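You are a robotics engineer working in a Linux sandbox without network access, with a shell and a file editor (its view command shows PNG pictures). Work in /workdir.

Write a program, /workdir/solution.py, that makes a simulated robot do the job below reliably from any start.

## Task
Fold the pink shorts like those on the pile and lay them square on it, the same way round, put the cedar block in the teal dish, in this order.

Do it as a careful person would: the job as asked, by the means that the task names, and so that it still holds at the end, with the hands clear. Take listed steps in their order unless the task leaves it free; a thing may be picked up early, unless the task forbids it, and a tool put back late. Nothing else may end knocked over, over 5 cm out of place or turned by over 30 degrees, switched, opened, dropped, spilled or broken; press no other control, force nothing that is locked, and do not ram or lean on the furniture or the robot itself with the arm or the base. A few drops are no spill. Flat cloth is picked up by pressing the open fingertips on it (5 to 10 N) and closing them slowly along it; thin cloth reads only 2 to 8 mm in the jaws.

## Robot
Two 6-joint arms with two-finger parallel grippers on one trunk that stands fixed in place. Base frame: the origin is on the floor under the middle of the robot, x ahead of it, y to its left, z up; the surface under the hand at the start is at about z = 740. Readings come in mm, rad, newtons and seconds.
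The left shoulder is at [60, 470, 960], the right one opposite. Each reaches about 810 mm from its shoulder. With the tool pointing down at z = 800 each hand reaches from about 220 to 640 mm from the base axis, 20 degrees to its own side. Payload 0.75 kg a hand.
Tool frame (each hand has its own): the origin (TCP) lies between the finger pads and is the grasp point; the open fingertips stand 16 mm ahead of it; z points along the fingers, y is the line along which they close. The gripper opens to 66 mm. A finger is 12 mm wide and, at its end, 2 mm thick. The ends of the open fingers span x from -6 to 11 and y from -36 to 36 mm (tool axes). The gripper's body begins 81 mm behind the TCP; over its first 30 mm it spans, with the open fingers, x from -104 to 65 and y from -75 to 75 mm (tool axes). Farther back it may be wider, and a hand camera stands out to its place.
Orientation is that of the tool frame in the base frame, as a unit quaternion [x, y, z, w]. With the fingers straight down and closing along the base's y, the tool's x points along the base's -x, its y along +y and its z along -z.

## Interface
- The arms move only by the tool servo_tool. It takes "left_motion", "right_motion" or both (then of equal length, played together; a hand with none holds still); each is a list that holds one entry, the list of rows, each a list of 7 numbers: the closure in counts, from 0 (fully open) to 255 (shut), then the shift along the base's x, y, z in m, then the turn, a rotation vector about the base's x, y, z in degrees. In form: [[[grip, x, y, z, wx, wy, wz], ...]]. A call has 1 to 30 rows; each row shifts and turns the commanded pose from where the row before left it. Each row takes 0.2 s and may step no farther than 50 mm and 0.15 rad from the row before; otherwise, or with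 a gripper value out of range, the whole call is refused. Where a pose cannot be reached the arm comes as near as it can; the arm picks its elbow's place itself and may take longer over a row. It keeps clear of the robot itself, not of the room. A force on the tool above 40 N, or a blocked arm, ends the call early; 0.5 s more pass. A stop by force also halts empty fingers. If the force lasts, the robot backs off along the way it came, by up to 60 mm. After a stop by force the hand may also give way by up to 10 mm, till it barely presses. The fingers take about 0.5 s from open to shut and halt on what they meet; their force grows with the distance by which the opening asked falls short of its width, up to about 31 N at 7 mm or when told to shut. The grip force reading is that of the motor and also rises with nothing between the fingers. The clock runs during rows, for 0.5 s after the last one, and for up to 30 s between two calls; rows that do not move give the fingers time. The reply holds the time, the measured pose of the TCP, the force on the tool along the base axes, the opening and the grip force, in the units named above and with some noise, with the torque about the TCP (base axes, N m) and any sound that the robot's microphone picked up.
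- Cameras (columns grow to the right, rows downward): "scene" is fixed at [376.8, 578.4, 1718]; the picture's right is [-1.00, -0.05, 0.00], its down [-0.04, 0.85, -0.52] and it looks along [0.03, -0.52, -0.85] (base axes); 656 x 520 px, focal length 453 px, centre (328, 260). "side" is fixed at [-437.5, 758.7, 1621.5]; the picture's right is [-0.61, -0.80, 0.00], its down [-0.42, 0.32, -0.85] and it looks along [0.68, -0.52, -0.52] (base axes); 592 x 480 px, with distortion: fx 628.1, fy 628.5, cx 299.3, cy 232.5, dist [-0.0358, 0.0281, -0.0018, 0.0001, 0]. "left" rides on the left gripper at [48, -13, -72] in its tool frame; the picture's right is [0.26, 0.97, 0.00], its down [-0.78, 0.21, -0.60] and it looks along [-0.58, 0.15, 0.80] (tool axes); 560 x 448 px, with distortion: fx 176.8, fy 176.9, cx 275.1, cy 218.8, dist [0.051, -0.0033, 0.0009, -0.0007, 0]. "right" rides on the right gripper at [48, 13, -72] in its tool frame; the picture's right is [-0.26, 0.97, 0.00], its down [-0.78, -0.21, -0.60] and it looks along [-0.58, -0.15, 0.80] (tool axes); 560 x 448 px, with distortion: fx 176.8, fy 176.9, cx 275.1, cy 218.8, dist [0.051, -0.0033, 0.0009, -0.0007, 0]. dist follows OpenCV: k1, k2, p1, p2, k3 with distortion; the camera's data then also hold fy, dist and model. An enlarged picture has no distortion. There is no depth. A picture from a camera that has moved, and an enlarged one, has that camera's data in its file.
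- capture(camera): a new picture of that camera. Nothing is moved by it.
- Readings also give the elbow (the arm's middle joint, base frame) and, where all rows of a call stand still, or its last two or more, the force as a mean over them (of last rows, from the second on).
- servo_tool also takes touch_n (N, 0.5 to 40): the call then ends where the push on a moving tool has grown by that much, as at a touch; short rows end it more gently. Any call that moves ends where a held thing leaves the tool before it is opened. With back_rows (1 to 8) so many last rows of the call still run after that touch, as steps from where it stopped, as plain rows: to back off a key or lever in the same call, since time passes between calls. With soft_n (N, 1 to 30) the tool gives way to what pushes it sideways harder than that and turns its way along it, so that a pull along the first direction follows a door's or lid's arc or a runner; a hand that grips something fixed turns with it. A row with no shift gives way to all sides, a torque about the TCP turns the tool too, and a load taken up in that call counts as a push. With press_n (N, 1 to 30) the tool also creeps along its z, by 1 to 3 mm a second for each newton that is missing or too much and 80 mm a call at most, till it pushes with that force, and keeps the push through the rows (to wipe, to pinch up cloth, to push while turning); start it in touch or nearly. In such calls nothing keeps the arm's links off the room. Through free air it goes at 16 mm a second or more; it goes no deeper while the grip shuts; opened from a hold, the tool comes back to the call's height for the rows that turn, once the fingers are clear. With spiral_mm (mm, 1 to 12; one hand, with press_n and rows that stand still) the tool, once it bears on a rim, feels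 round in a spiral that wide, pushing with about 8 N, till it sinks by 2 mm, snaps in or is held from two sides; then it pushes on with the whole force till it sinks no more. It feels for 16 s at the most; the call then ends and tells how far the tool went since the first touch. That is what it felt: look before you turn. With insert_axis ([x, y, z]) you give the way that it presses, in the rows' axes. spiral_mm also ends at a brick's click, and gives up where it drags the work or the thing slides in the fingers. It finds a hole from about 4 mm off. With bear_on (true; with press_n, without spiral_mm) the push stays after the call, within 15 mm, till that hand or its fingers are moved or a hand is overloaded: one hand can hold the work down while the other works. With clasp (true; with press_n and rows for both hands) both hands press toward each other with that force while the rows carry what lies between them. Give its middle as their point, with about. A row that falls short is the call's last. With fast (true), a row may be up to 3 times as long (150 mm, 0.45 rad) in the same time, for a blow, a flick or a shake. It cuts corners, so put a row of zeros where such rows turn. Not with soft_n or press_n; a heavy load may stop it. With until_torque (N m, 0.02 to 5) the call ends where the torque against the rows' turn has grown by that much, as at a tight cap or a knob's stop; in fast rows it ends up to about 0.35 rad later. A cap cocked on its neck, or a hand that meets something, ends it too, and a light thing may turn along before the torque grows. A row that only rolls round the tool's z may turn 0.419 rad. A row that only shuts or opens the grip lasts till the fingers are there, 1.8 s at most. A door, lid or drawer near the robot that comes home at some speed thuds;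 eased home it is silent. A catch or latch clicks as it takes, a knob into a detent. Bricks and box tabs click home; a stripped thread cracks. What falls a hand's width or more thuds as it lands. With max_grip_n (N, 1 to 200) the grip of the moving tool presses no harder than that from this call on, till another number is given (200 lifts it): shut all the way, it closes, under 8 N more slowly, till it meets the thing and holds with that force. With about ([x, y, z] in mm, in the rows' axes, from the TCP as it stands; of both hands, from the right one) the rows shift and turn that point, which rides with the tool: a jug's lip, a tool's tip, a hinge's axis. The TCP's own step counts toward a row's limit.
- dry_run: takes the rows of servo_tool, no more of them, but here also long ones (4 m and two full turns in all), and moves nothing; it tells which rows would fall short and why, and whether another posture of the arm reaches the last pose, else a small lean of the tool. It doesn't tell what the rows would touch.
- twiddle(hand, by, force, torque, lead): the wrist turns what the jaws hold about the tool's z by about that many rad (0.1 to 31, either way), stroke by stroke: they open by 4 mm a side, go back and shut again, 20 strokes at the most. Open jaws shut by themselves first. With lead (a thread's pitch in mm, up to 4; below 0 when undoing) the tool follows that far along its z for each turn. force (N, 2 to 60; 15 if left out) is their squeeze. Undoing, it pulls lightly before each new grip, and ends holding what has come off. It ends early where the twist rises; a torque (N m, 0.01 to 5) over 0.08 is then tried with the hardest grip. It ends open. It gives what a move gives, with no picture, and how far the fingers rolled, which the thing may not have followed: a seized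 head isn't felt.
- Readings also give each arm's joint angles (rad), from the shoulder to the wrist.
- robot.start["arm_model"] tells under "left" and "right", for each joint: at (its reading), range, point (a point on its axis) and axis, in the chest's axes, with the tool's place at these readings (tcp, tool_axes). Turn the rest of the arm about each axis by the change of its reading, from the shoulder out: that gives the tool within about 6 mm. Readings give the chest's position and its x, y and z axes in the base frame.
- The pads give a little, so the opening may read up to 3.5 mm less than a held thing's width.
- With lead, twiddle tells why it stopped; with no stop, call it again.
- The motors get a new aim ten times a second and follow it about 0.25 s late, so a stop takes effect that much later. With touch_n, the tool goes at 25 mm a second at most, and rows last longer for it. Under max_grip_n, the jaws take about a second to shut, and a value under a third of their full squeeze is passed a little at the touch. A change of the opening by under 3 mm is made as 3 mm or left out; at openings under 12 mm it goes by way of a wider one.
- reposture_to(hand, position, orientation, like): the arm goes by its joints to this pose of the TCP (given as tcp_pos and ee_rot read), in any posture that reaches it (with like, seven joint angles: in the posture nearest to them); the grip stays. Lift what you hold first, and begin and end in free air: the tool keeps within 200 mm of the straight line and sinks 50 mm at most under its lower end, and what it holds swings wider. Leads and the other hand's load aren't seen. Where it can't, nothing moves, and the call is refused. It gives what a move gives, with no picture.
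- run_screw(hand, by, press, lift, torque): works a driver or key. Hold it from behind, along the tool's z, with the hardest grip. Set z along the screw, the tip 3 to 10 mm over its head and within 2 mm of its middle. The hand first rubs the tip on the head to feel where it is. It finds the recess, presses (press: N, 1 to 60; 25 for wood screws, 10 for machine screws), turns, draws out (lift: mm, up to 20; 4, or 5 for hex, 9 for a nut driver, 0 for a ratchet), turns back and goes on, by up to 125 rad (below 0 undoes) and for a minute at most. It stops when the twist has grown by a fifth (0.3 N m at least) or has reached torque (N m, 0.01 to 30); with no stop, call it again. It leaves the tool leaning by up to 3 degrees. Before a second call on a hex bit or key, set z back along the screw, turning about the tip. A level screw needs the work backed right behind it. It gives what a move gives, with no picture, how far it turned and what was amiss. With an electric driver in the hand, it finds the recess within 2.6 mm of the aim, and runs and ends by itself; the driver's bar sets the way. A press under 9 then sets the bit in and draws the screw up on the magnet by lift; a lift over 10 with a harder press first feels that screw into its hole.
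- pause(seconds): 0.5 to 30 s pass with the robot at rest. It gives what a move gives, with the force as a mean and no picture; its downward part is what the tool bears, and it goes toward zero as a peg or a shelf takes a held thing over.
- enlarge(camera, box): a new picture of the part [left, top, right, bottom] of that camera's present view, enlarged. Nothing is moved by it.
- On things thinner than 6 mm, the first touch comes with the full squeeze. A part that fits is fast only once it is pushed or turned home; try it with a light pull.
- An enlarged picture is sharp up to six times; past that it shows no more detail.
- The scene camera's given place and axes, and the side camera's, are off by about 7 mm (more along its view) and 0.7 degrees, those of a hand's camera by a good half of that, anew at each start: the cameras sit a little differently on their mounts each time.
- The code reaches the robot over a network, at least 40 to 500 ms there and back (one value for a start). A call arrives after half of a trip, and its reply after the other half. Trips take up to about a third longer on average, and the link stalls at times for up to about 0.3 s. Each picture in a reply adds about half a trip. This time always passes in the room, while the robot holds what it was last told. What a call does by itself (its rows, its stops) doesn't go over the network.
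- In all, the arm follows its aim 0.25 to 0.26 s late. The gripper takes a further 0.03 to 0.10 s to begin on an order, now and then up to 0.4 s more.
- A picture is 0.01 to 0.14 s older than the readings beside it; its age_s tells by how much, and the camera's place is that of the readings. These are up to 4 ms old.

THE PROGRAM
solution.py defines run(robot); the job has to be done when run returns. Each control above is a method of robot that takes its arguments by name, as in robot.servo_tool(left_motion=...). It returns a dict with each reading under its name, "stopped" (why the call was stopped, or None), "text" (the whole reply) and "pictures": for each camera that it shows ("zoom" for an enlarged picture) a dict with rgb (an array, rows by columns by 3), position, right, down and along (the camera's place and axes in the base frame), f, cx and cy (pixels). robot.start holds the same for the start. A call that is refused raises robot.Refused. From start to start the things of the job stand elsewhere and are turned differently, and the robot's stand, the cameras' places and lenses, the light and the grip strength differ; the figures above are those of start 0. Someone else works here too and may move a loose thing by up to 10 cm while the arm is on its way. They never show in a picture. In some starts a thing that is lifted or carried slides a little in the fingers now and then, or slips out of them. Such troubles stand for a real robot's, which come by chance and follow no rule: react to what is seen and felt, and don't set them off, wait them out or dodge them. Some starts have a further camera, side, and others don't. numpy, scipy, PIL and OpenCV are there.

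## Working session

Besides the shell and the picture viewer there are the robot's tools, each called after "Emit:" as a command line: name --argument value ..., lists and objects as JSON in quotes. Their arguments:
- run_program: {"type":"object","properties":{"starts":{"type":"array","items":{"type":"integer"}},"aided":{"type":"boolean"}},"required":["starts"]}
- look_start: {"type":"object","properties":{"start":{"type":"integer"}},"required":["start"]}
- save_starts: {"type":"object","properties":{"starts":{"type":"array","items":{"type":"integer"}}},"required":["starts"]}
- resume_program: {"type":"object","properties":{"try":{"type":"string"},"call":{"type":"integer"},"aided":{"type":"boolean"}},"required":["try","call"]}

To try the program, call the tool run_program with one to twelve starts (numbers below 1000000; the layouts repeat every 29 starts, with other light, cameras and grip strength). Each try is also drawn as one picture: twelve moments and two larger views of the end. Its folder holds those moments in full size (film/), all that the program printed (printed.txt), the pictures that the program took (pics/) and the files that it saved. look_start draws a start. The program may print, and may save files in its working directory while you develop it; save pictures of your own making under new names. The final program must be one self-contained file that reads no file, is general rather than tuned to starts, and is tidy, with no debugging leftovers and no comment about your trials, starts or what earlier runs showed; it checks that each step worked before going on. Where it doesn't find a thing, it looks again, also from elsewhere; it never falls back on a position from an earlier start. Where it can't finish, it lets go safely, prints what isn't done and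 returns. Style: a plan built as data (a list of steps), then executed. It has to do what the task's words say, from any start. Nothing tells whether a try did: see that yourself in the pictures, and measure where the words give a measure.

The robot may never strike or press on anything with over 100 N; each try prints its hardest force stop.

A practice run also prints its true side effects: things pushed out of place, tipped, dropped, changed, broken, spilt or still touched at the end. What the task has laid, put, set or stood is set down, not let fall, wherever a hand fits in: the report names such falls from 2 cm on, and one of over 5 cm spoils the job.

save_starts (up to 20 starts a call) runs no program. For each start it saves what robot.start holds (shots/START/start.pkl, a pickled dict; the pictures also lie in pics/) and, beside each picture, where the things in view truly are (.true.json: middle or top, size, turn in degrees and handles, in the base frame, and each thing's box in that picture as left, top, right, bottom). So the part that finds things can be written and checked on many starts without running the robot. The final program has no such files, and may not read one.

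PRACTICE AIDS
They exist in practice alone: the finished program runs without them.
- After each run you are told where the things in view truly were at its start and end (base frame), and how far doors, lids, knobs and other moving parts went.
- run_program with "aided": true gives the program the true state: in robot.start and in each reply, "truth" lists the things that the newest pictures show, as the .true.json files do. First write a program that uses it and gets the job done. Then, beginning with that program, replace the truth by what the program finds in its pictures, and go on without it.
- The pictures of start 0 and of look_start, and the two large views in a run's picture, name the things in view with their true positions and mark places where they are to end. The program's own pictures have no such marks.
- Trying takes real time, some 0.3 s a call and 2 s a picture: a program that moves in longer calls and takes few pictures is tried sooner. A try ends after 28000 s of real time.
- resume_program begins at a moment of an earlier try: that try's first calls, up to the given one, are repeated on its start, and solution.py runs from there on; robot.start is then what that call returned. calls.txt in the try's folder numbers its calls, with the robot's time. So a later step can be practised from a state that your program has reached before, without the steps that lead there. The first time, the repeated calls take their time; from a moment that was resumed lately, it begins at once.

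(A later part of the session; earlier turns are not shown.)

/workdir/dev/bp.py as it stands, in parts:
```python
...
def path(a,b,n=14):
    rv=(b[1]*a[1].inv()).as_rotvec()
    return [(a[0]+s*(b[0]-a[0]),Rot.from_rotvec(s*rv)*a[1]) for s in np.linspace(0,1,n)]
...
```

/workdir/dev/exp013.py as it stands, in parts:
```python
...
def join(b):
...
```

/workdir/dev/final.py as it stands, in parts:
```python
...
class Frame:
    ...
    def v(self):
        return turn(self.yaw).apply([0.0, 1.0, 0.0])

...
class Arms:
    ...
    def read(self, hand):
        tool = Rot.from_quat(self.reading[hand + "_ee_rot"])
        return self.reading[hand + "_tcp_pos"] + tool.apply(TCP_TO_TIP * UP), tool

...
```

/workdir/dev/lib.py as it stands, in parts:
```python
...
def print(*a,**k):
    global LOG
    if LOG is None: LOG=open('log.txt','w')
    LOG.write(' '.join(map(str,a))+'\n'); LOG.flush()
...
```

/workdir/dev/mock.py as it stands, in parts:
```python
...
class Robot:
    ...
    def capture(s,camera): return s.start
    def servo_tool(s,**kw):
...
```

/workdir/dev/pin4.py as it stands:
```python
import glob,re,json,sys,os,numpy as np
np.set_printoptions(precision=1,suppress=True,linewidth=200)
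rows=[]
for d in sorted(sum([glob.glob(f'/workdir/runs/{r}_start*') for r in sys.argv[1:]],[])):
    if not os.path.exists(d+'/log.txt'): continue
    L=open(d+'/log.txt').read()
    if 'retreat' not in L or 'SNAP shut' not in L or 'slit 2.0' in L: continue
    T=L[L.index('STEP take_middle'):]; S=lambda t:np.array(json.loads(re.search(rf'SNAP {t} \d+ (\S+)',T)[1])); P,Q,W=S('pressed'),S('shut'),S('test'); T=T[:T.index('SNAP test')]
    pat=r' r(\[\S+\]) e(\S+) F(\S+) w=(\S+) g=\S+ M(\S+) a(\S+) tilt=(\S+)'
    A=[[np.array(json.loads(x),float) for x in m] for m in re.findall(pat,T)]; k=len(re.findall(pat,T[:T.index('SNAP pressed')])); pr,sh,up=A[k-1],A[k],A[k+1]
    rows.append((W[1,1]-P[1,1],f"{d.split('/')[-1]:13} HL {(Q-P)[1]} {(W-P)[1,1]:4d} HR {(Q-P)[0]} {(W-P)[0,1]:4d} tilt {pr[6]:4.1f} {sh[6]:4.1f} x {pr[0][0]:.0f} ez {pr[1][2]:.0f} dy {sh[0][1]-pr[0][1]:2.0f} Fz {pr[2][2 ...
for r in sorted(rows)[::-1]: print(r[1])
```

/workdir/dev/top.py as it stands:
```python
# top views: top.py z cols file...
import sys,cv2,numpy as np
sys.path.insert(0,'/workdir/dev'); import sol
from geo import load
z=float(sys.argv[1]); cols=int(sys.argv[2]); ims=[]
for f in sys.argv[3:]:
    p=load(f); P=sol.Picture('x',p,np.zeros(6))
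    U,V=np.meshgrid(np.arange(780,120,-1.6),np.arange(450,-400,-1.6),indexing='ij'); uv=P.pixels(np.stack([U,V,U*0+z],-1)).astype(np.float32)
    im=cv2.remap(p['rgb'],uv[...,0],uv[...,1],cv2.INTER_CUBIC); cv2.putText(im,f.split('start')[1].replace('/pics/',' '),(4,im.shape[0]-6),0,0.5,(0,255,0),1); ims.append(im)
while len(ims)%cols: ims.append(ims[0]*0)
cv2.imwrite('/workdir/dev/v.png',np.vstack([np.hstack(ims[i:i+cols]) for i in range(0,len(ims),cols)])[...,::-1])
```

View /workdir/dev/v.png

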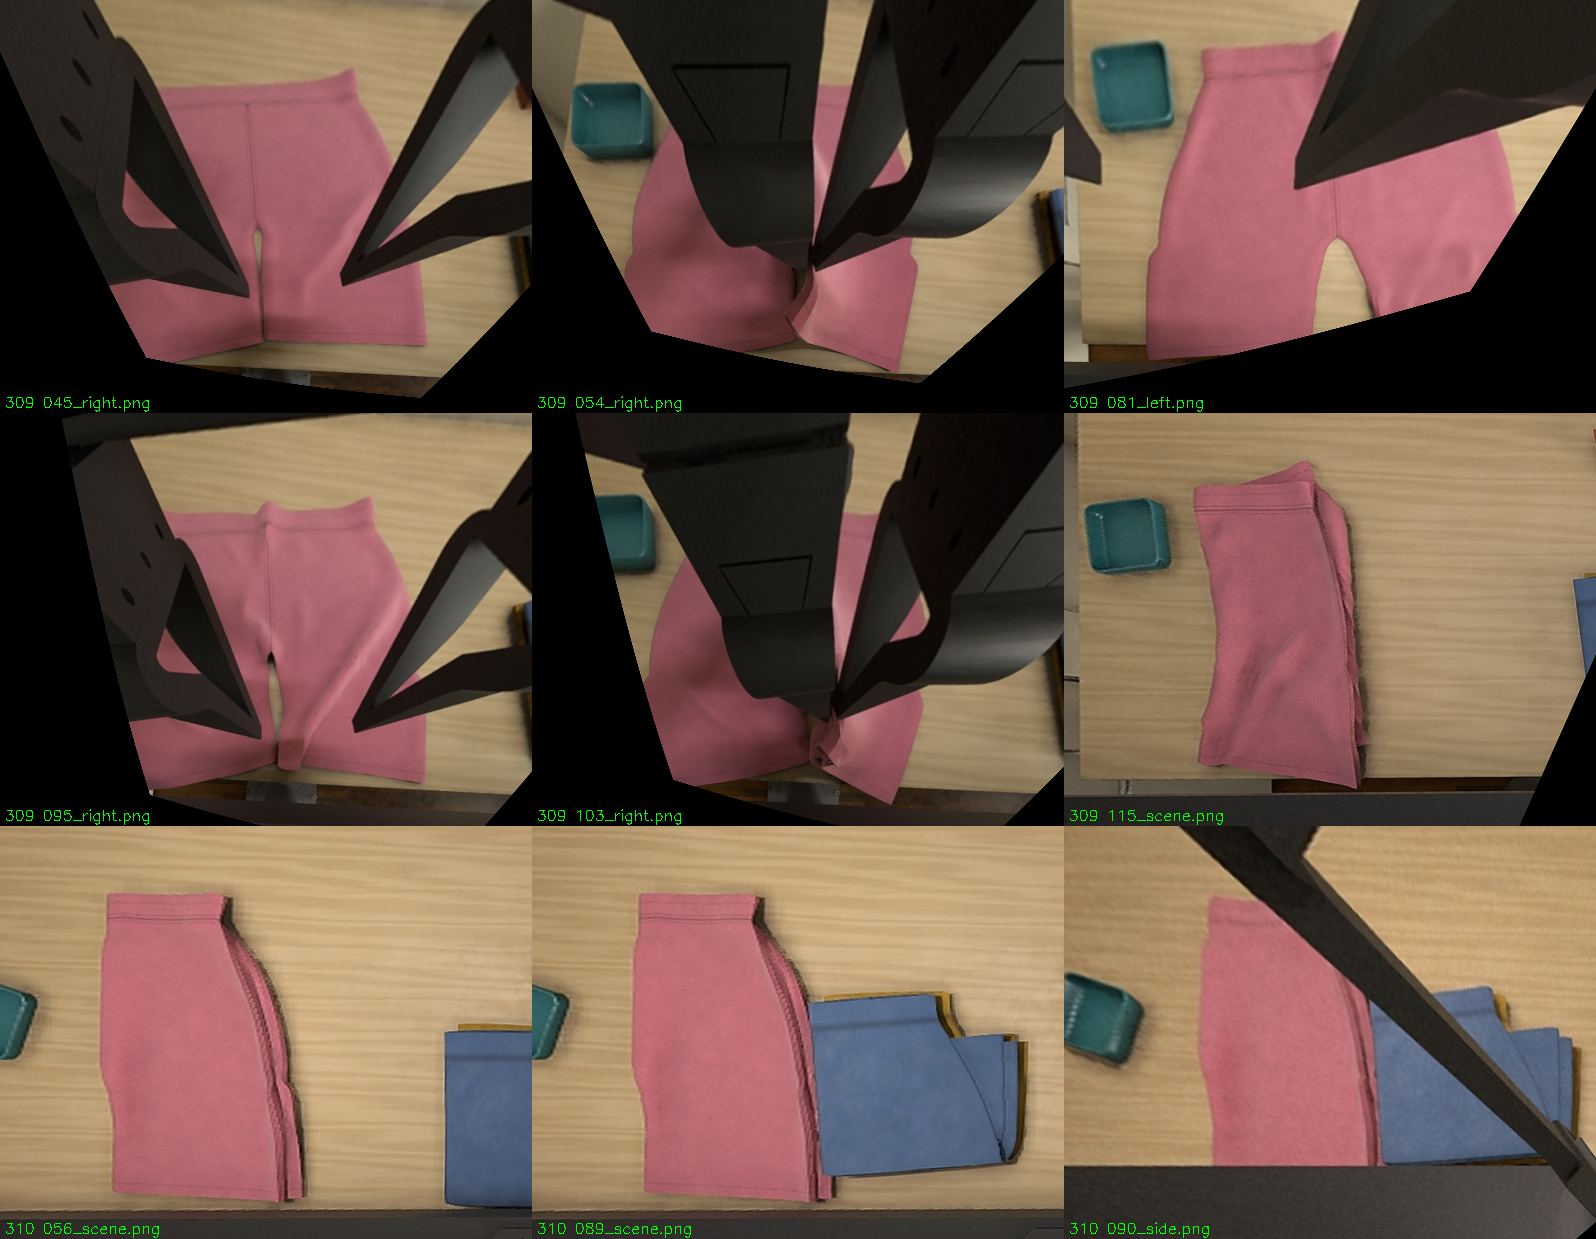

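```bash
cd /workdir; cat > dev/cw.py <<'EOF'
import glob,re,sys,os,json,numpy as np
rows=[]
for d in sorted(sum([glob.glob(f'/workdir/runs/{r}_start*') for r in sys.argv[1:]],[])):
    if not os.path.exists(d+'/log.txt'): continue
    L=open(d+'/log.txt').read()
    if 'STEP take_across' not in L or 'STEP lay_on_pile' not in L: continue
    T=L[L.index('STEP take_across'):L.index('STEP let_go')] if 'STEP let_go' in L else ''
    def W(tag): 
        o=[]
        for l in T.split('\n'):
            if re.match(rf'\d+ {tag}:',l): o.append('/'.join(re.findall(r' w=(\S+)',l)))
        return o
    m=re.search(r'RESULT end \S+ (\S+)',L); R=np.array(json.loads(m[1])) if m else None
    pin=W('pinch'); 
    rows.append((min(float(x.split('/')[-1]) for x in W('take_across') or ['99']),f"{d[14:]:13} shut {[p for p in pin if float(p.split('/')[0])<25]} test {W('take_across')} raise {W('raise_across')} lay {W('lay_on_pile')[:2]} hem {R[:2,:2].tolist() if m else ''}"))
for r in sorted(rows): print(r[1].replace("'",""))
EOF
python3 dev/cw.py 038 039 040 043 046 | cut -c1-190
cat > solution.py <<'EOF'
def run(robot):
    s = robot.start
    print("start", s["left_grip_width"], s["right_grip_width"], s["left_tcp_pos"], s["right_tcp_pos"], s["right_contact_force"], s["right_grasp_force"])
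    def look():
        for c in ("scene", "side", "right", "left"):
            robot.capture(camera=c)
    look()
    for dz in (0.04, 0.04, 0.04):
        r = robot.servo_tool(left_motion=[[[255, 0, 0, dz / 2, 0, 0, 0]] * 2], right_motion=[[[255, 0, 0, dz / 2, 0, 0, 0]] * 2])
        print(r["left_grip_width"], r["right_grip_width"], r["left_tcp_pos"], r["right_tcp_pos"], r["stopped"])
        look()
EOF
```

```text
043_start277  shut [5.6/5.9] test [5.6/5.9] raise [5.6/5.9] lay [5.6/5.9, 5.3/5.9] hem [[191, -300], [207, -313]]
046_start288  shut [8.6/8.2] test [8.4/6.0] raise [8.4/6.0] lay [8.2/6.0, 8.4/6.0] hem [[162, -286], [181, -299]]
040_start245  shut [11.0/6.2] test [8.6/6.1] raise [8.3/6.1] lay [8.2/6.1, 8.2/5.9] hem [[190, -310], [208, -326]]
040_start252  shut [9.5/9.0] test [8.3/6.4] raise [6.9/6.4] lay [6.9/6.4, 6.6/6.4] hem [[196, -315], [221, -312]]
043_start291  shut [7.0/6.7] test [6.7/6.4] raise [6.7/6.4] lay [6.7/6.4, 6.7/6.4] hem [[157, -285], [200, -309]]
046_start287  shut [9.3/6.4] test [6.7/6.4] raise [6.7/6.4] lay [6.7/6.4, 6.7/6.4] hem [[194, -299], [190, -312]]
039_start203  shut [8.8/7.0] test [8.4/6.5] raise [8.2/6.5] lay [6.5/6.5, 6.5/6.3] hem [[182, -321], [209, -306]]
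040_start249  shut [6.0/6.5] test [6.0/6.5] raise [6.0/6.2] lay [5.8/6.2, 5.8/6.2] hem [[194, -291], [213, -317]]
046_start289  shut [8.0/7.4] test [6.7/6.5] raise [6.6/6.4] lay [6.6/6.4, 6.6/6.4] hem [[165, -278], [194, -319]]
039_start129  shut [9.4/7.0] test [8.6/6.6] raise [8.6/7.0] lay [7.8/7.0, 7.4/7.0] hem [[170, -321], [176, -336]]
040_start251  shut [7.8/7.1] test [7.5/6.6] raise [7.5/6.6] lay [7.3/6.6, 7.3/6.5] hem [[207, -297], [234, -307]]
043_start276  shut [10.4/6.7] test [6.7/6.7] raise [6.3/6.7] lay [6.3/6.7, 6.7/6.7] hem [[186, -300], [178, -326]]
043_start281  shut [7.4/6.8] test [7.0/6.7] raise [7.0/6.5] lay [7.0/6.3, 7.0/6.3] hem [[226, -277], [231, -301]]
043_start283  shut [7.6/7.0] test [7.4/6.7] raise [6.5/6.7] lay [6.5/6.7, 6.7/6.5] hem [[195, -310], [224, -295]]
039_start223  shut [7.0/7.4] test [6.8/6.8] raise [6.8/6.8] lay [6.7/6.8, 6.8/6.8] hem [[200, -325], [193, -341]]
046_start292  shut [6.8/6.8] test [6.8/6.8] raise [6.8/6.8] lay [6.8/6.5, 6.8/6.5] hem [[172, -300], [186, -308]]
040_start238  shut [7.9/7.6] test [7.6/6.9] raise [7.6/6.5] lay [7.6/6.5, 7.9/6.5] hem [[190, -312], [188, -318]]
043_start279  shut [7.8/6.9] test [7.5/6.9] raise [7.5/6.6] lay [7.2/6.6, 7.5/6.6] hem [[173, -302], [199, -311]]
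038_start129  shut [8.2/7.0] test [7.4/7.0] raise [7.4/7.0] lay [7.0/7.0, 7.4/7.0] hem [[158, -323], [168, -342]]
038_start161  shut [9.8/7.2] test [9.1/7.0] raise [9.1/7.0] lay [9.1/6.7, 9.1/7.0] hem [[228, -276], [235, -309]]
039_start14   shut [10.5/7.3] test [7.3/7.0] raise [7.0/6.8] lay [6.8/6.5, 6.8/6.8] hem [[199, -311], [203, -323]]
039_start229  shut [8.6/7.0] test [6.6/7.0] raise [6.6/7.0] lay [6.2/7.0, 6.6/7.0] hem [[203, -311], [217, -307]]
040_start255  shut [9.4/10.8] test [7.7/7.0] raise [7.7/6.6] lay [7.7/6.6, 7.7/6.6] hem [[168, -271], [217, -307]]
043_start278  shut [8.4/10.5] test [7.7/7.0] raise [7.3/7.0] lay [6.6/7.0, 6.6/7.0] hem [[170, -289], [184, -317]]
043_start280  shut [6.2/10.0] test [6.0/7.0] raise [6.0/6.8] lay [6.0/6.8, 5.8/6.8] hem [[170, -322], [198, -310]]
046_start281  shut [8.6/10.1] test [7.6/7.0] raise [7.4/6.8] lay [7.0/6.8, 7.2/6.8] hem [[188, -300], [200, -321]]
046_start286  shut [10.1/7.0] test [8.2/7.0] raise [7.4/6.6] lay [7.4/6.6, 7.0/6.6] hem [[194, -300], [200, -319]]
046_start290  shut [6.6/9.0] test [6.6/7.0] raise [6.6/7.0] lay [6.6/7.0, 6.6/7.0] hem [[177, -283], [204, -307]]
038_start165  shut [9.0/7.6] test [6.8/7.2] raise [6.8/6.8] lay [6.8/6.8, 6.8/6.8] hem [[200, -320], [202, -327]]
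038_start9    shut [5.9/8.4] test [5.9/7.2] raise [5.9/7.0] lay [5.9/6.8, 5.9/7.0] hem [[199, -324], [216, -318]]
039_start55   shut [10.0/7.6] test [7.6/7.2] raise [7.6/7.2] lay [7.8/7.0, 8.0/7.2] hem [[206, -307], [222, -293]]
043_start275  shut [7.6/7.2] test [6.8/7.2] raise [6.5/6.8] lay [6.5/6.8, 6.5/6.8] hem [[187, -313], [199, -312]]
046_start284  shut [8.2/7.8] test [7.9/7.2] raise [7.7/6.8] lay [7.5/6.8, 7.7/6.9] hem [[182, -286], [207, -309]]
046_start285  shut [10.8/9.8] test [10.0/7.2] raise [9.8/7.0] lay [9.5/7.0, 9.2/7.0] hem [[209, -292], [208, -313]]
038_start2    shut [5.9/10.1] test [5.9/7.4] raise [5.9/7.4] lay [5.9/7.4, 5.9/7.4] hem [[201, -303], [238, -294]]
038_start55   shut [8.0/7.6] test [7.4/7.4] raise [7.6/7.2] lay [7.4/7.2, 7.6/7.4] hem [[222, -313], [254, -297]]
043_start273  shut [8.1/7.6] test [7.7/7.4] raise [7.7/7.6] lay [7.4/7.4, 7.6/7.1] hem [[164, -272], [191, -316]]
043_start282  shut [10.2/10.6] test [7.3/7.4] raise [7.1/7.3] lay [7.1/7.1, 7.1/7.3] hem [[192, -305], [190, -306]]
038_start6    shut [7.1/10.4] test [7.0/7.5] raise [7.0/7.3] lay [7.0/7.1, 7.0/7.1] hem [[198, -307], [216, -285]]
046_start295  shut [8.4/7.8] test [8.4/7.5] raise [7.2/7.5] lay [6.9/7.5, 7.2/7.5] hem [[191, -301], [207, -309]]
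038_start14   shut [9.2/9.7] test [8.4/7.6] raise [8.4/7.3] lay [8.4/7.3, 8.1/7.3] hem [[219, -302], [230, -313]]
040_start233  shut [8.4/7.6] test [7.2/7.6] raise [7.2/7.2] lay [7.2/7.0, 7.2/7.2] hem [[197, -317], [223, -318]]
038_start87   shut [6.6/7.8] test [6.6/7.7] raise [6.4/7.4] lay [6.4/7.2, 6.4/6.9] hem [[195, -309], [216, -306]]
046_start293  shut [6.3/9.8] test [6.3/7.7] raise [6.3/7.3] lay [6.3/7.3, 5.9/7.3] hem [[167, -276], [185, -315]]
038_start44   shut [9.5/8.0] test [6.8/7.8] raise [6.5/7.5] lay [6.5/7.2, 6.8/7.0] hem [[190, -315], [180, -335]]
039_start44   shut [8.5/8.5] test [8.2/7.8] raise [8.2/7.5] lay [8.0/7.0, 8.2/7.0] hem [[180, -292], [198, -324]]
039_start9    shut [10.6/10.6] test [8.2/7.8] raise [8.0/7.4] lay [8.0/7.2, 6.8/7.2] hem [[207, -311], [188, -335]]
040_start232  shut [7.4/9.8] test [6.6/7.8] raise [6.6/7.4] lay [6.6/7.4, 6.6/7.4] hem [[191, -309], [200, -322]]
046_start294  shut [8.1/8.4] test [7.8/7.8] raise [7.6/7.8] lay [7.6/7.8, 7.8/7.8] hem [[130, -256], [184, -316]]
039_start200  shut [8.2/9.5] test [8.0/8.0] raise [7.7/7.7] lay [7.5/7.6, 7.5/7.7] hem [[206, -307], [209, -322]]
039_start216  shut [8.0/8.6] test [7.7/8.0] raise [7.7/8.0] lay [7.7/8.0, 7.7/8.0] hem [[187, -322], [195, -332]]
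040_start257  shut [10.2/11.2] test [9.6/8.0] raise [9.3/7.7] lay [8.6/7.4, 9.0/7.7] hem [[175, -290], [183, -319]]
038_start12   shut [6.6/9.0] test [6.6/8.1] raise [6.3/7.8] lay [6.3/7.8, 6.3/7.8] hem [[185, -298], [207, -308]]
039_start218  shut [9.0/8.2] test [7.0/8.2] raise [6.6/8.2] lay [6.6/7.8, 6.6/7.4] hem [[210, -314], [329, -116]]
040_start247  shut [6.8/8.7] test [6.8/8.4] raise [6.8/8.1] lay [6.8/7.8, 7.1/7.8] hem [[206, -301], [202, -319]]
040_start258  shut [7.8/8.9] test [7.4/8.5] raise [7.4/7.8] lay [7.4/7.8, 7.0/7.8] hem [[209, -304], [206, -316]]
043_start274  shut [9.1/10.3] test [8.6/9.8] raise [8.6/9.6] lay [8.6/9.4, 8.5/9.4] hem [[159, -261], [191, -321]]
038_start92   shut [8.4/11.9] test [7.3/10.1] raise [7.3/8.0] lay [7.3/8.0, 7.3/8.0] hem [[199, -303], [226, -292]]
```

Emit:
resume_program --try "048_start310" --call 87

```text
start 310: the program ran to its end; ended at 123 s after 19 calls; force stops 0; side effects: fs pile was pushed out of place; fs shorts is still touched; picture: runs/049_start310/film.png
truly, at the start (base frame, mm): pink shorts middle [426.0, 40.0, 743.0], its own corners (two of the hem, then the upper outer ends) [[188.0, -277.0, 746.0], [188.0, 357.0, 746.0], [668.0, 239.0, 746.0], [667.0, -155.0, 750.0]], the middle of its top edge [668.0, 40.0, 743.0], 100% lying open; cedar block middle [567.0, -467.0, 751.0], turned -115.0 degrees; teal dish top [473.0, 408.0, 744.0], turned -109.0 degrees; folded blue shorts middle [316.0, -457.0, 764.0], turned -90.0 degrees; teal dish middle [473.0, 408.0, 751.0], turned -109.0 degrees; folded yellow shorts middle [322.0, -463.0, 748.0], turned -92.0 degrees
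truly, at the end (base frame, mm): pink shorts middle [412.0, 103.0, 802.0], its own corners (two of the hem, then the upper outer ends) [[286.0, -48.0, 759.0], [272.0, -41.0, 742.0], [539.0, 38.0, 741.0], [543.0, 46.0, 762.0]], the middle of its top edge [552.0, 229.0, 747.0], 28% lying open; cedar block middle [567.0, -467.0, 751.0], turned -115.0 degrees; teal dish top [473.0, 408.0, 744.0], turned -109.0 degrees; folded blue shorts middle [373.0, -211.0, 764.0], turned -85.0 degrees; folded yellow shorts middle [380.0, -217.0, 748.0], turned -87.0 degrees; teal dish middle [473.0, 408.0, 751.0], turned -109.0 degrees
start 6.8 10.5 [400.8, 181.6, 782.5] [401.5, 14.5, 783.2] [5.6, 9.3, -6.5] 20.1
6.8 10.5 [397.2, 182.8, 819.7] [401.3, 15.5, 820.5] None
6.8 10.5 [398.9, 182.8, 858.8] [402.2, 17.3, 859.6] None
6.8 10.5 [399.7, 182.0, 897.9] [404.0, 20.4, 919.7] None
```

```bash
cd /workdir; ls runs/049_start310/pics | grep png | tr '\n' ' '; python3 - <<'EOF'
from PIL import Image
import glob
fs=sorted(glob.glob('runs/049_start310/pics/*_scene.png'))[-4:]; rs=sorted(glob.glob('runs/049_start310/pics/*_right.png'))[-4:]
B='runs/048_start310/'
W=Image.new('RGB',(1600,1200))
for i,f in enumerate(fs): W.paste(Image.open(f).crop((130,100,430,400)).resize((400,400),Image.LANCZOS),(i*400,0))
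for i,f in enumerate(rs): W.paste(Image.open(f).crop((80,0,480,400)),(i*400,400))
for i,f in enumerate([B+'film/06_124s.png',B+'pics/106_scene.png',B+'pics/107_side.png',B+'pics/117_scene.png']):
    im=Image.open(f); print(im.size); W.paste(im.crop((150,120,450,420) if 'side' not in f else (150,100,500,450)).resize((400,400),Image.LANCZOS),(i*400,800))
W.save('dev/v.png')
EOF
```

```text
108_scene.png 109_side.png 110_right.png 111_left.png 113_scene.png 114_side.png 115_right.png 116_left.png 118_scene.png 119_side.png 120_right.png 121_left.png 123_scene.png 124_side.png 125_right.png 126_left.png (640, 400)
(656, 520)
(592, 480)
(656, 520)
```

View /workdir/dev/v.png

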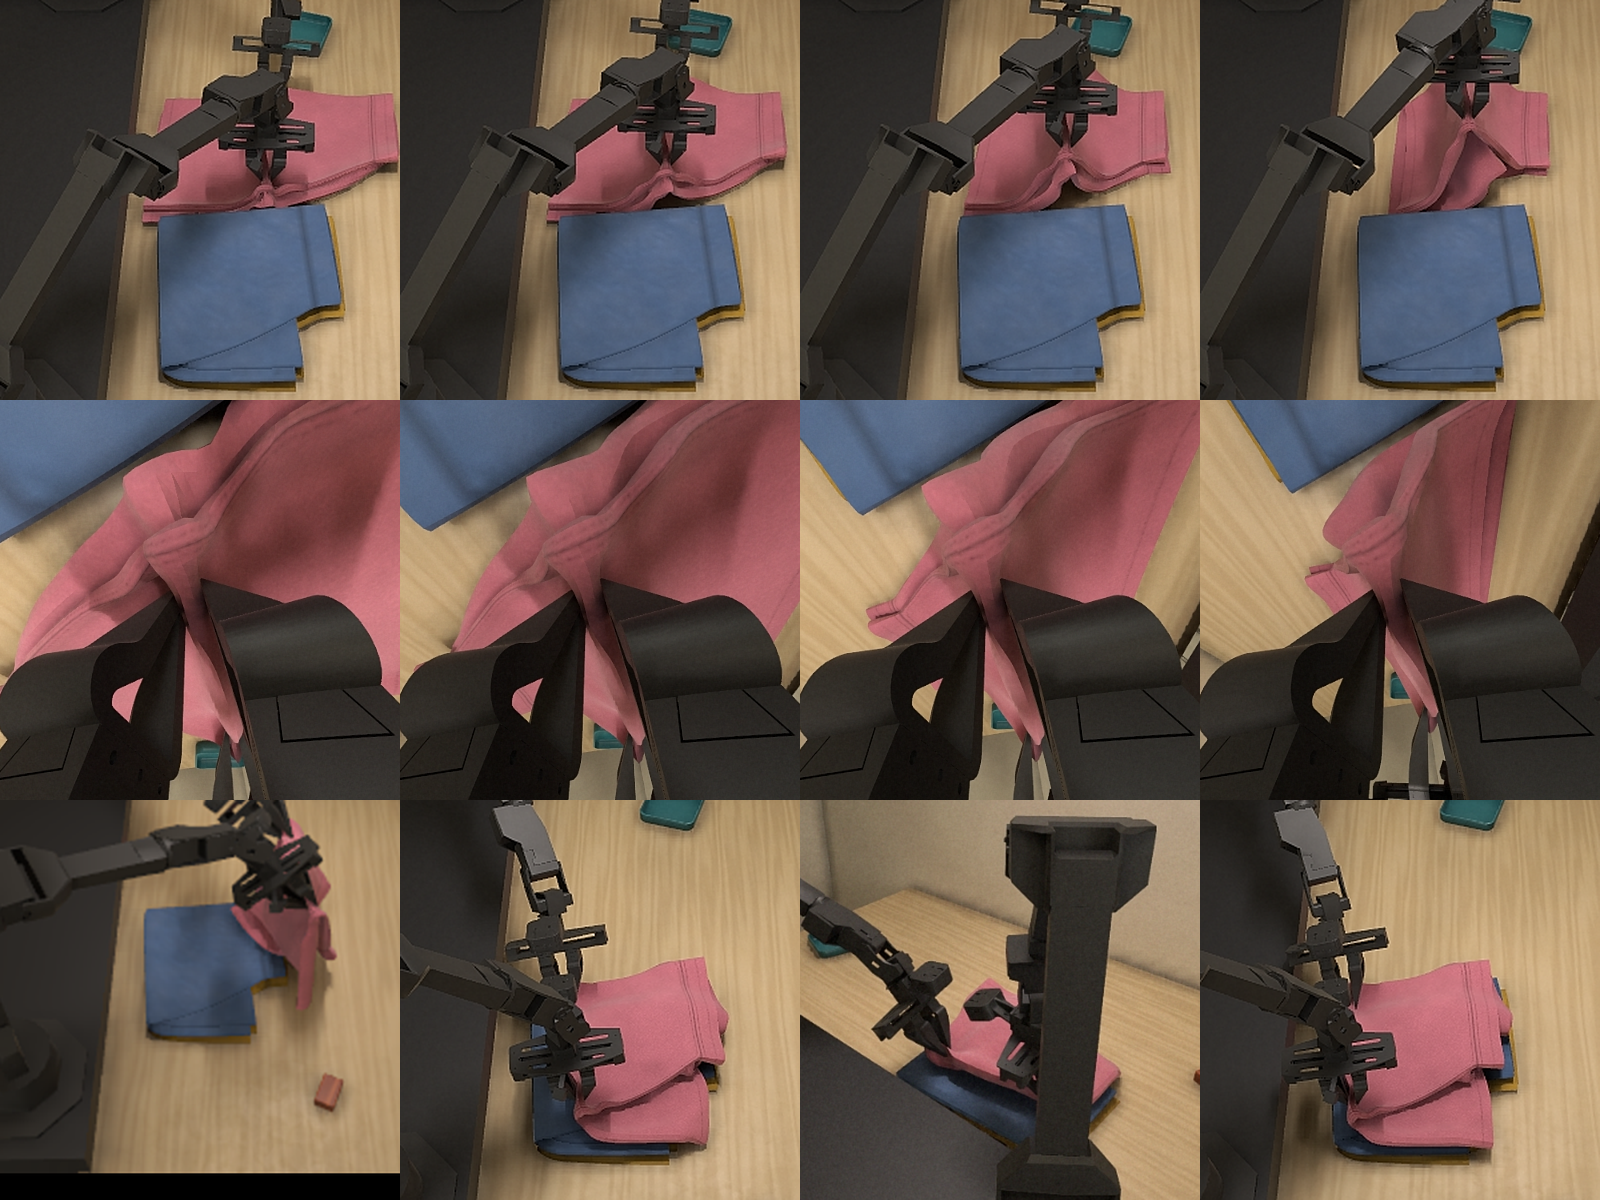

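```bash
cd /workdir; for r in 037 038 039 040 043 046; do for d in runs/${r}_start*; do [ -f $d/log.txt ] || continue; echo "$(basename $d) $(head -1 $d/log.txt) $(grep -h 'retreat' $d/log.txt | tr -d '\n' | sed 's/ n: retreat//g') $(grep -h ' slit ' $d/log.txt | tr -d '\n') $(grep -h 'gaps' $d/log.txt | tr -d '\n'| sed 's/ n: gaps//g')"; done; done | awk '{ if (gsub(/;/,";")>2) print }'; python3 dev/pin4.py 040 043 046 | cut -c1-150; for r in 041 047 048; do for d in runs/${r}_start*; do echo -n "$(basename $d | cut -d't' -f3):$(ls $d/pics | grep -c 'left.png') "; done; echo; done
```

```text
039_start44 T 0 True  [185  27]; [88 47];  slit 2.0 999.0 slit 18.2 -16.0  [29.5 31. ]; [-18.5 -18.5];
039_start6 T 0 True  [-1 69]; [73 78];  slit 45.9 2.0 slit 27.5 -14.0  [29.5 29.5]; [31.  26.5];
040_start241 T 0 False  [-1 69];  slit 75.3 0.0  [26.5 29.5]; [28. 31.];
043_start281 T 0 False  [118  11]; [66 35];  slit 74.6 -8.0 slit 36.8 -31.0  [29.5 31. ]; [29.5 37. ];
040_start241  HL [14 10  0]   10 HR [ 4 23  7]  104 tilt  1.2  2.3 x 258 ez 13 dy  3 Fz 18 Mx -1.13 w 8.1 3.1
043_start281  HL [12 -5 12]  -23 HR [-6 27 11]   26 tilt  0.2  1.0 x 255 ez 13 dy  3 Fz 18 Mx -0.33 w 4.1 4.1
040_start232  HL [13 -5 12]  -94 HR [-3 33  5]  115 tilt  2.3  3.1 x 253 ez 15 dy  5 Fz 20 Mx -1.04 w 4.3 4.3
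043_start282  HL [ 14 -13  12]  -98 HR [ 0 26 13]   90 tilt -0.3  0.1 x 255 ez 15 dy  2 Fz 16 Mx -0.16 w 4.2 4.1
040_start255  HL [13  0 10]  -98 HR [-6 33 10]   97 tilt  1.1  2.0 x 246 ez 13 dy  3 Fz 18 Mx -0.98 w 3.8 3.8
046_start281  HL [ 11 -12  14] -100 HR [-5 28 12]   97 tilt  0.1  0.7 x 255 ez 13 dy  2 Fz 17 Mx -0.15 w 6.1 5.2
040_start245  HL [13 -1  9] -102 HR [-1 31 11]   92 tilt  0.6  1.9 x 254 ez 13 dy  4 Fz 19 Mx -0.62 w 4.2 4.2
046_start295  HL [12 -3  8] -104 HR [-2 39 12]  101 tilt  1.1  2.2 x 249 ez 13 dy  4 Fz 18 Mx -0.78 w 3.9 3.9
046_start290  HL [14 -7 12] -105 HR [-1 36  8]   96 tilt  1.1  2.4 x 247 ez 15 dy  5 Fz 19 Mx -1.05 w 3.9 3.9
046_start294  HL [12 -2 11] -106 HR [-5 37  8]  102 tilt  0.9  1.5 x 291 ez 13 dy  3 Fz 17 Mx -0.65 w 4.1 3.8
046_start293  HL [ 11 -11  12] -106 HR [ 2 30 13]   98 tilt  0.6  1.5 x 243 ez 14 dy  3 Fz 16 Mx -0.18 w 4.2 4.2
046_start289  HL [12 -8 13] -106 HR [-3 27 10]  110 tilt  0.6  1.4 x 256 ez 13 dy  3 Fz 18 Mx -0.67 w 4.2 4.1
043_start276  HL [ 10 -11  13] -106 HR [-13  35  14]  109 tilt -0.8  0.0 x 301 ez 13 dy  3 Fz 16 Mx  0.09 w 4.1 4.1
043_start283  HL [12 -3 11] -108 HR [-3 28  8]   96 tilt  1.9  2.8 x 253 ez 13 dy  3 Fz 16 Mx -0.79 w 3.4 3.4
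043_start275  HL [ 13 -14  14] -109 HR [-4 32 14]  107 tilt -0.7  0.1 x 263 ez 12 dy  3 Fz 16 Mx  0.05 w 4.2 3.8
040_start252  HL [11 -6 12] -109 HR [ 1 17  8]   84 tilt  0.7  1.5 x 262 ez 13 dy  3 Fz 18 Mx -0.69 w 3.5 3.5
046_start287  HL [ 13 -19  14] -110 HR [-11  34   1]  111 tilt  0.5  1.1 x 313 ez 14 dy  3 Fz 19 Mx -0.65 w 4.1 4.1
043_start274  HL [11 -8 12] -110 HR [-3 34 13]  106 tilt  0.1  0.8 x 257 ez 13 dy  3 Fz 19 Mx -0.32 w 4.1 4.0
043_start273  HL [  9 -12  10] -110 HR [-1 20  4]   79 tilt  0.9  1.7 x 257 ez 15 dy  3 Fz 20 Mx -0.82 w 3.6 3.5
040_start258  HL [ 13 -13  14] -110 HR [-14  37   2]  113 tilt  1.6  2.3 x 307 ez 15 dy  3 Fz 19 Mx -1.09 w 6.3 5.5
040_start251  HL [10 -7 15] -110 HR [-10  26  11]   79 tilt  1.6  2.4 x 297 ez 15 dy  5 Fz 19 Mx -0.81 w 5.4 4.6
046_start292  HL [ 11 -15  12] -112 HR [-5 31  9]  101 tilt  0.5  1.4 x 250 ez 14 dy  5 Fz 19 Mx -0.67 w 4.0 4.0
043_start278  HL [  9 -13  13] -113 HR [-7 28  8]   97 tilt -1.0 -0.4 x 297 ez 12 dy  4 Fz 17 Mx -0.25 w 6.3 4.2
043_start277  HL [ 14 -19  13] -114 HR [-4 32 10]  114 tilt  0.5  1.0 x 249 ez 11 dy  4 Fz 17 Mx -0.54 w 4.8 3.6
040_start257  HL [ 12 -12  12] -114 HR [-1 31 10]   95 tilt  1.5  2.5 x 250 ez 13 dy  3 Fz 18 Mx -0.71 w 4.5 4.2
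046_start288  HL [  8 -17   9] -115 HR [ 6 11  8]   64 tilt -0.3 -0.1 x 244 ez 12 dy  3 Fz 14 Mx  0.14 w 3.4 3.4
046_start285  HL [12 -8 12] -115 HR [-10  31   9]  101 tilt  0.8  1.2 x 302 ez 13 dy  3 Fz 16 Mx -0.67 w 6.2 3.2
040_start249  HL [  9 -18  16] -115 HR [-2 24  7]  108 tilt  1.7  1.9 x 301 ez 14 dy  3 Fz 18 Mx -0.71 w 4.0 4.0
040_start238  HL [ 12 -15  14] -115 HR [-4 32 10]  115 tilt  2.0  2.5 x 301 ez 15 dy  3 Fz 16 Mx -0.70 w 4.2 4.0
046_start284  HL [ 10 -12  12] -116 HR [-7 28  9]   92 tilt  0.7  1.1 x 253 ez 12 dy  3 Fz 15 Mx -0.16 w 4.5 4.4
043_start280  HL [ 9 -9 11] -117 HR [ 4 13 11]   71 tilt -0.6 -0.1 x 298 ez 15 dy  3 Fz 18 Mx  0.13 w 3.5 3.5
040_start247  HL [  9 -12  13] -119 HR [-16  34  13]  106 tilt  0.3  0.8 x 299 ez 13 dy  3 Fz 18 Mx -0.46 w 4.0 4.0
040_start233  HL [ 14 -11  14] -119 HR [-7 32  2]  112 tilt  1.2  2.1 x 258 ez 15 dy  4 Fz 22 Mx -1.06 w 4.0 4.0
046_start286  HL [ 14 -10  12] -120 HR [-5 25 11]   88 tilt  0.8  1.3 x 255 ez 12 dy  3 Fz 16 Mx -0.05 w 3.5 3.5
043_start291  HL [ 12 -14  12] -122 HR [ 1 19 10]   79 tilt  0.7  1.7 x 267 ez 15 dy  3 Fz 19 Mx -0.76 w 3.5 3.5
043_start279  HL [12 -9 13] -123 HR [-8 35  9]  100 tilt  0.5  1.5 x 251 ez 13 dy  5 Fz 18 Mx -0.30 w 3.9 3.9
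261:9 262:13 263:9 264:9 265:9 266:9 267:9 268:9 269:10 270:9 271:9 272:9 
296:9 297:9 298:9 299:9 300:9 301:9 302:12 303:9 304:9 305:13 306:9 323:11 
307:13 308:9 309:17 310:9 311:9 312:9 313:13 314:11 315:11 316:9 317:9 318:9 
```

```bash
cd /workdir; for d in runs/03[0-9]_start* runs/04[0-6]_start*; do [ -f $d/log.txt ] || continue; n=$(grep -c 'n: retreat' $d/log.txt); if [ $n -gt 1 ] || grep -q "SNAP spread" $d/log.txt; then echo "$(basename $d) $(head -1 $d/log.txt) $(grep -h 'retreat' $d/log.txt | tr -d '\n' | sed 's/ n: retreat//g') $(grep -h 'SNAP halved' $d/log.txt | cut -d' ' -f5) $(grep -h 'RESULT end' $d/log.txt | cut -d' ' -f5) $(grep -h PRINT $d/log.txt | head -1 | cut -c1-80)"; fi; done; A=runs/048_start309/pics; python3 dev/top.py 744 3 $A/046_scene.png $A/055_scene.png $A/083_scene.png $A/082_right.png $A/096_scene.png $A/104_scene.png
```

```text
032_start10 T {'lead': 16, 'last': 46, 'far': 131, 'cross': 15, 'gain': 0.6, 'spoil': -20, 'spoil2': 0, 'phi': -3.0, 'inset': 54, 'iron': 20}  [-2 90];   PRINT Stopped: the shorts are not to be seen with their legs together. Not done:
033_start39 T -22 False  [ 8 90];   PRINT Stopped: the shorts are not to be seen with their legs together. Not done:
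033_start49 T 0 True  [-44  86]; [38  2];   PRINT Stopped: the flat shorts are not to be seen. Not done: take the shorts by 
033_start62 T -24 False  [ 0 96]; [72 50]; [[211,-56,755],[192,-62,741],[601,80,741],[682,44,752]] [[195,-291,1],[221,-304,-9],[259,-197,1],[269,-182,21],[273,-9,4]] 
033_start65 T 34 False  [84 26]; [72 56]; [[194,-43,754],[199,15,750],[664,53,742],[676,43,754]] [[197,-309,0],[224,-261,0],[271,-168,2],[273,-176,17],[255,16,19]] PRINT The folded shorts seem to lie up to 18 mm off the pile's edges.
039_start44 T 0 True  [185  27]; [88 47]; [[179,-30,749],[181,-38,719],[636,32,742],[635,-6,774]] [[180,-292,1],[198,-324,1],[276,-166,2],[267,-191,40],[288,-1,20]] 
039_start6 T 0 True  [-1 69]; [73 78]; [[159,-178,716],[183,-203,720],[565,-8,741],[627,-127,749]]  PRINT Stopped: three tries did not do it. Not done: find the cross line of the s
040_start241 T 0 False  [-1 69];   PRINT Could not take the shorts by their middle line: the shorts are not to be s
043_start281 T 0 False  [118  11]; [66 35]; [[157,28,750],[158,2,742],[643,26,741],[648,42,767]] [[226,-277,-7],[231,-301,-17],[260,-200,1],[266,-176,31],[270,-3,5]] 
```

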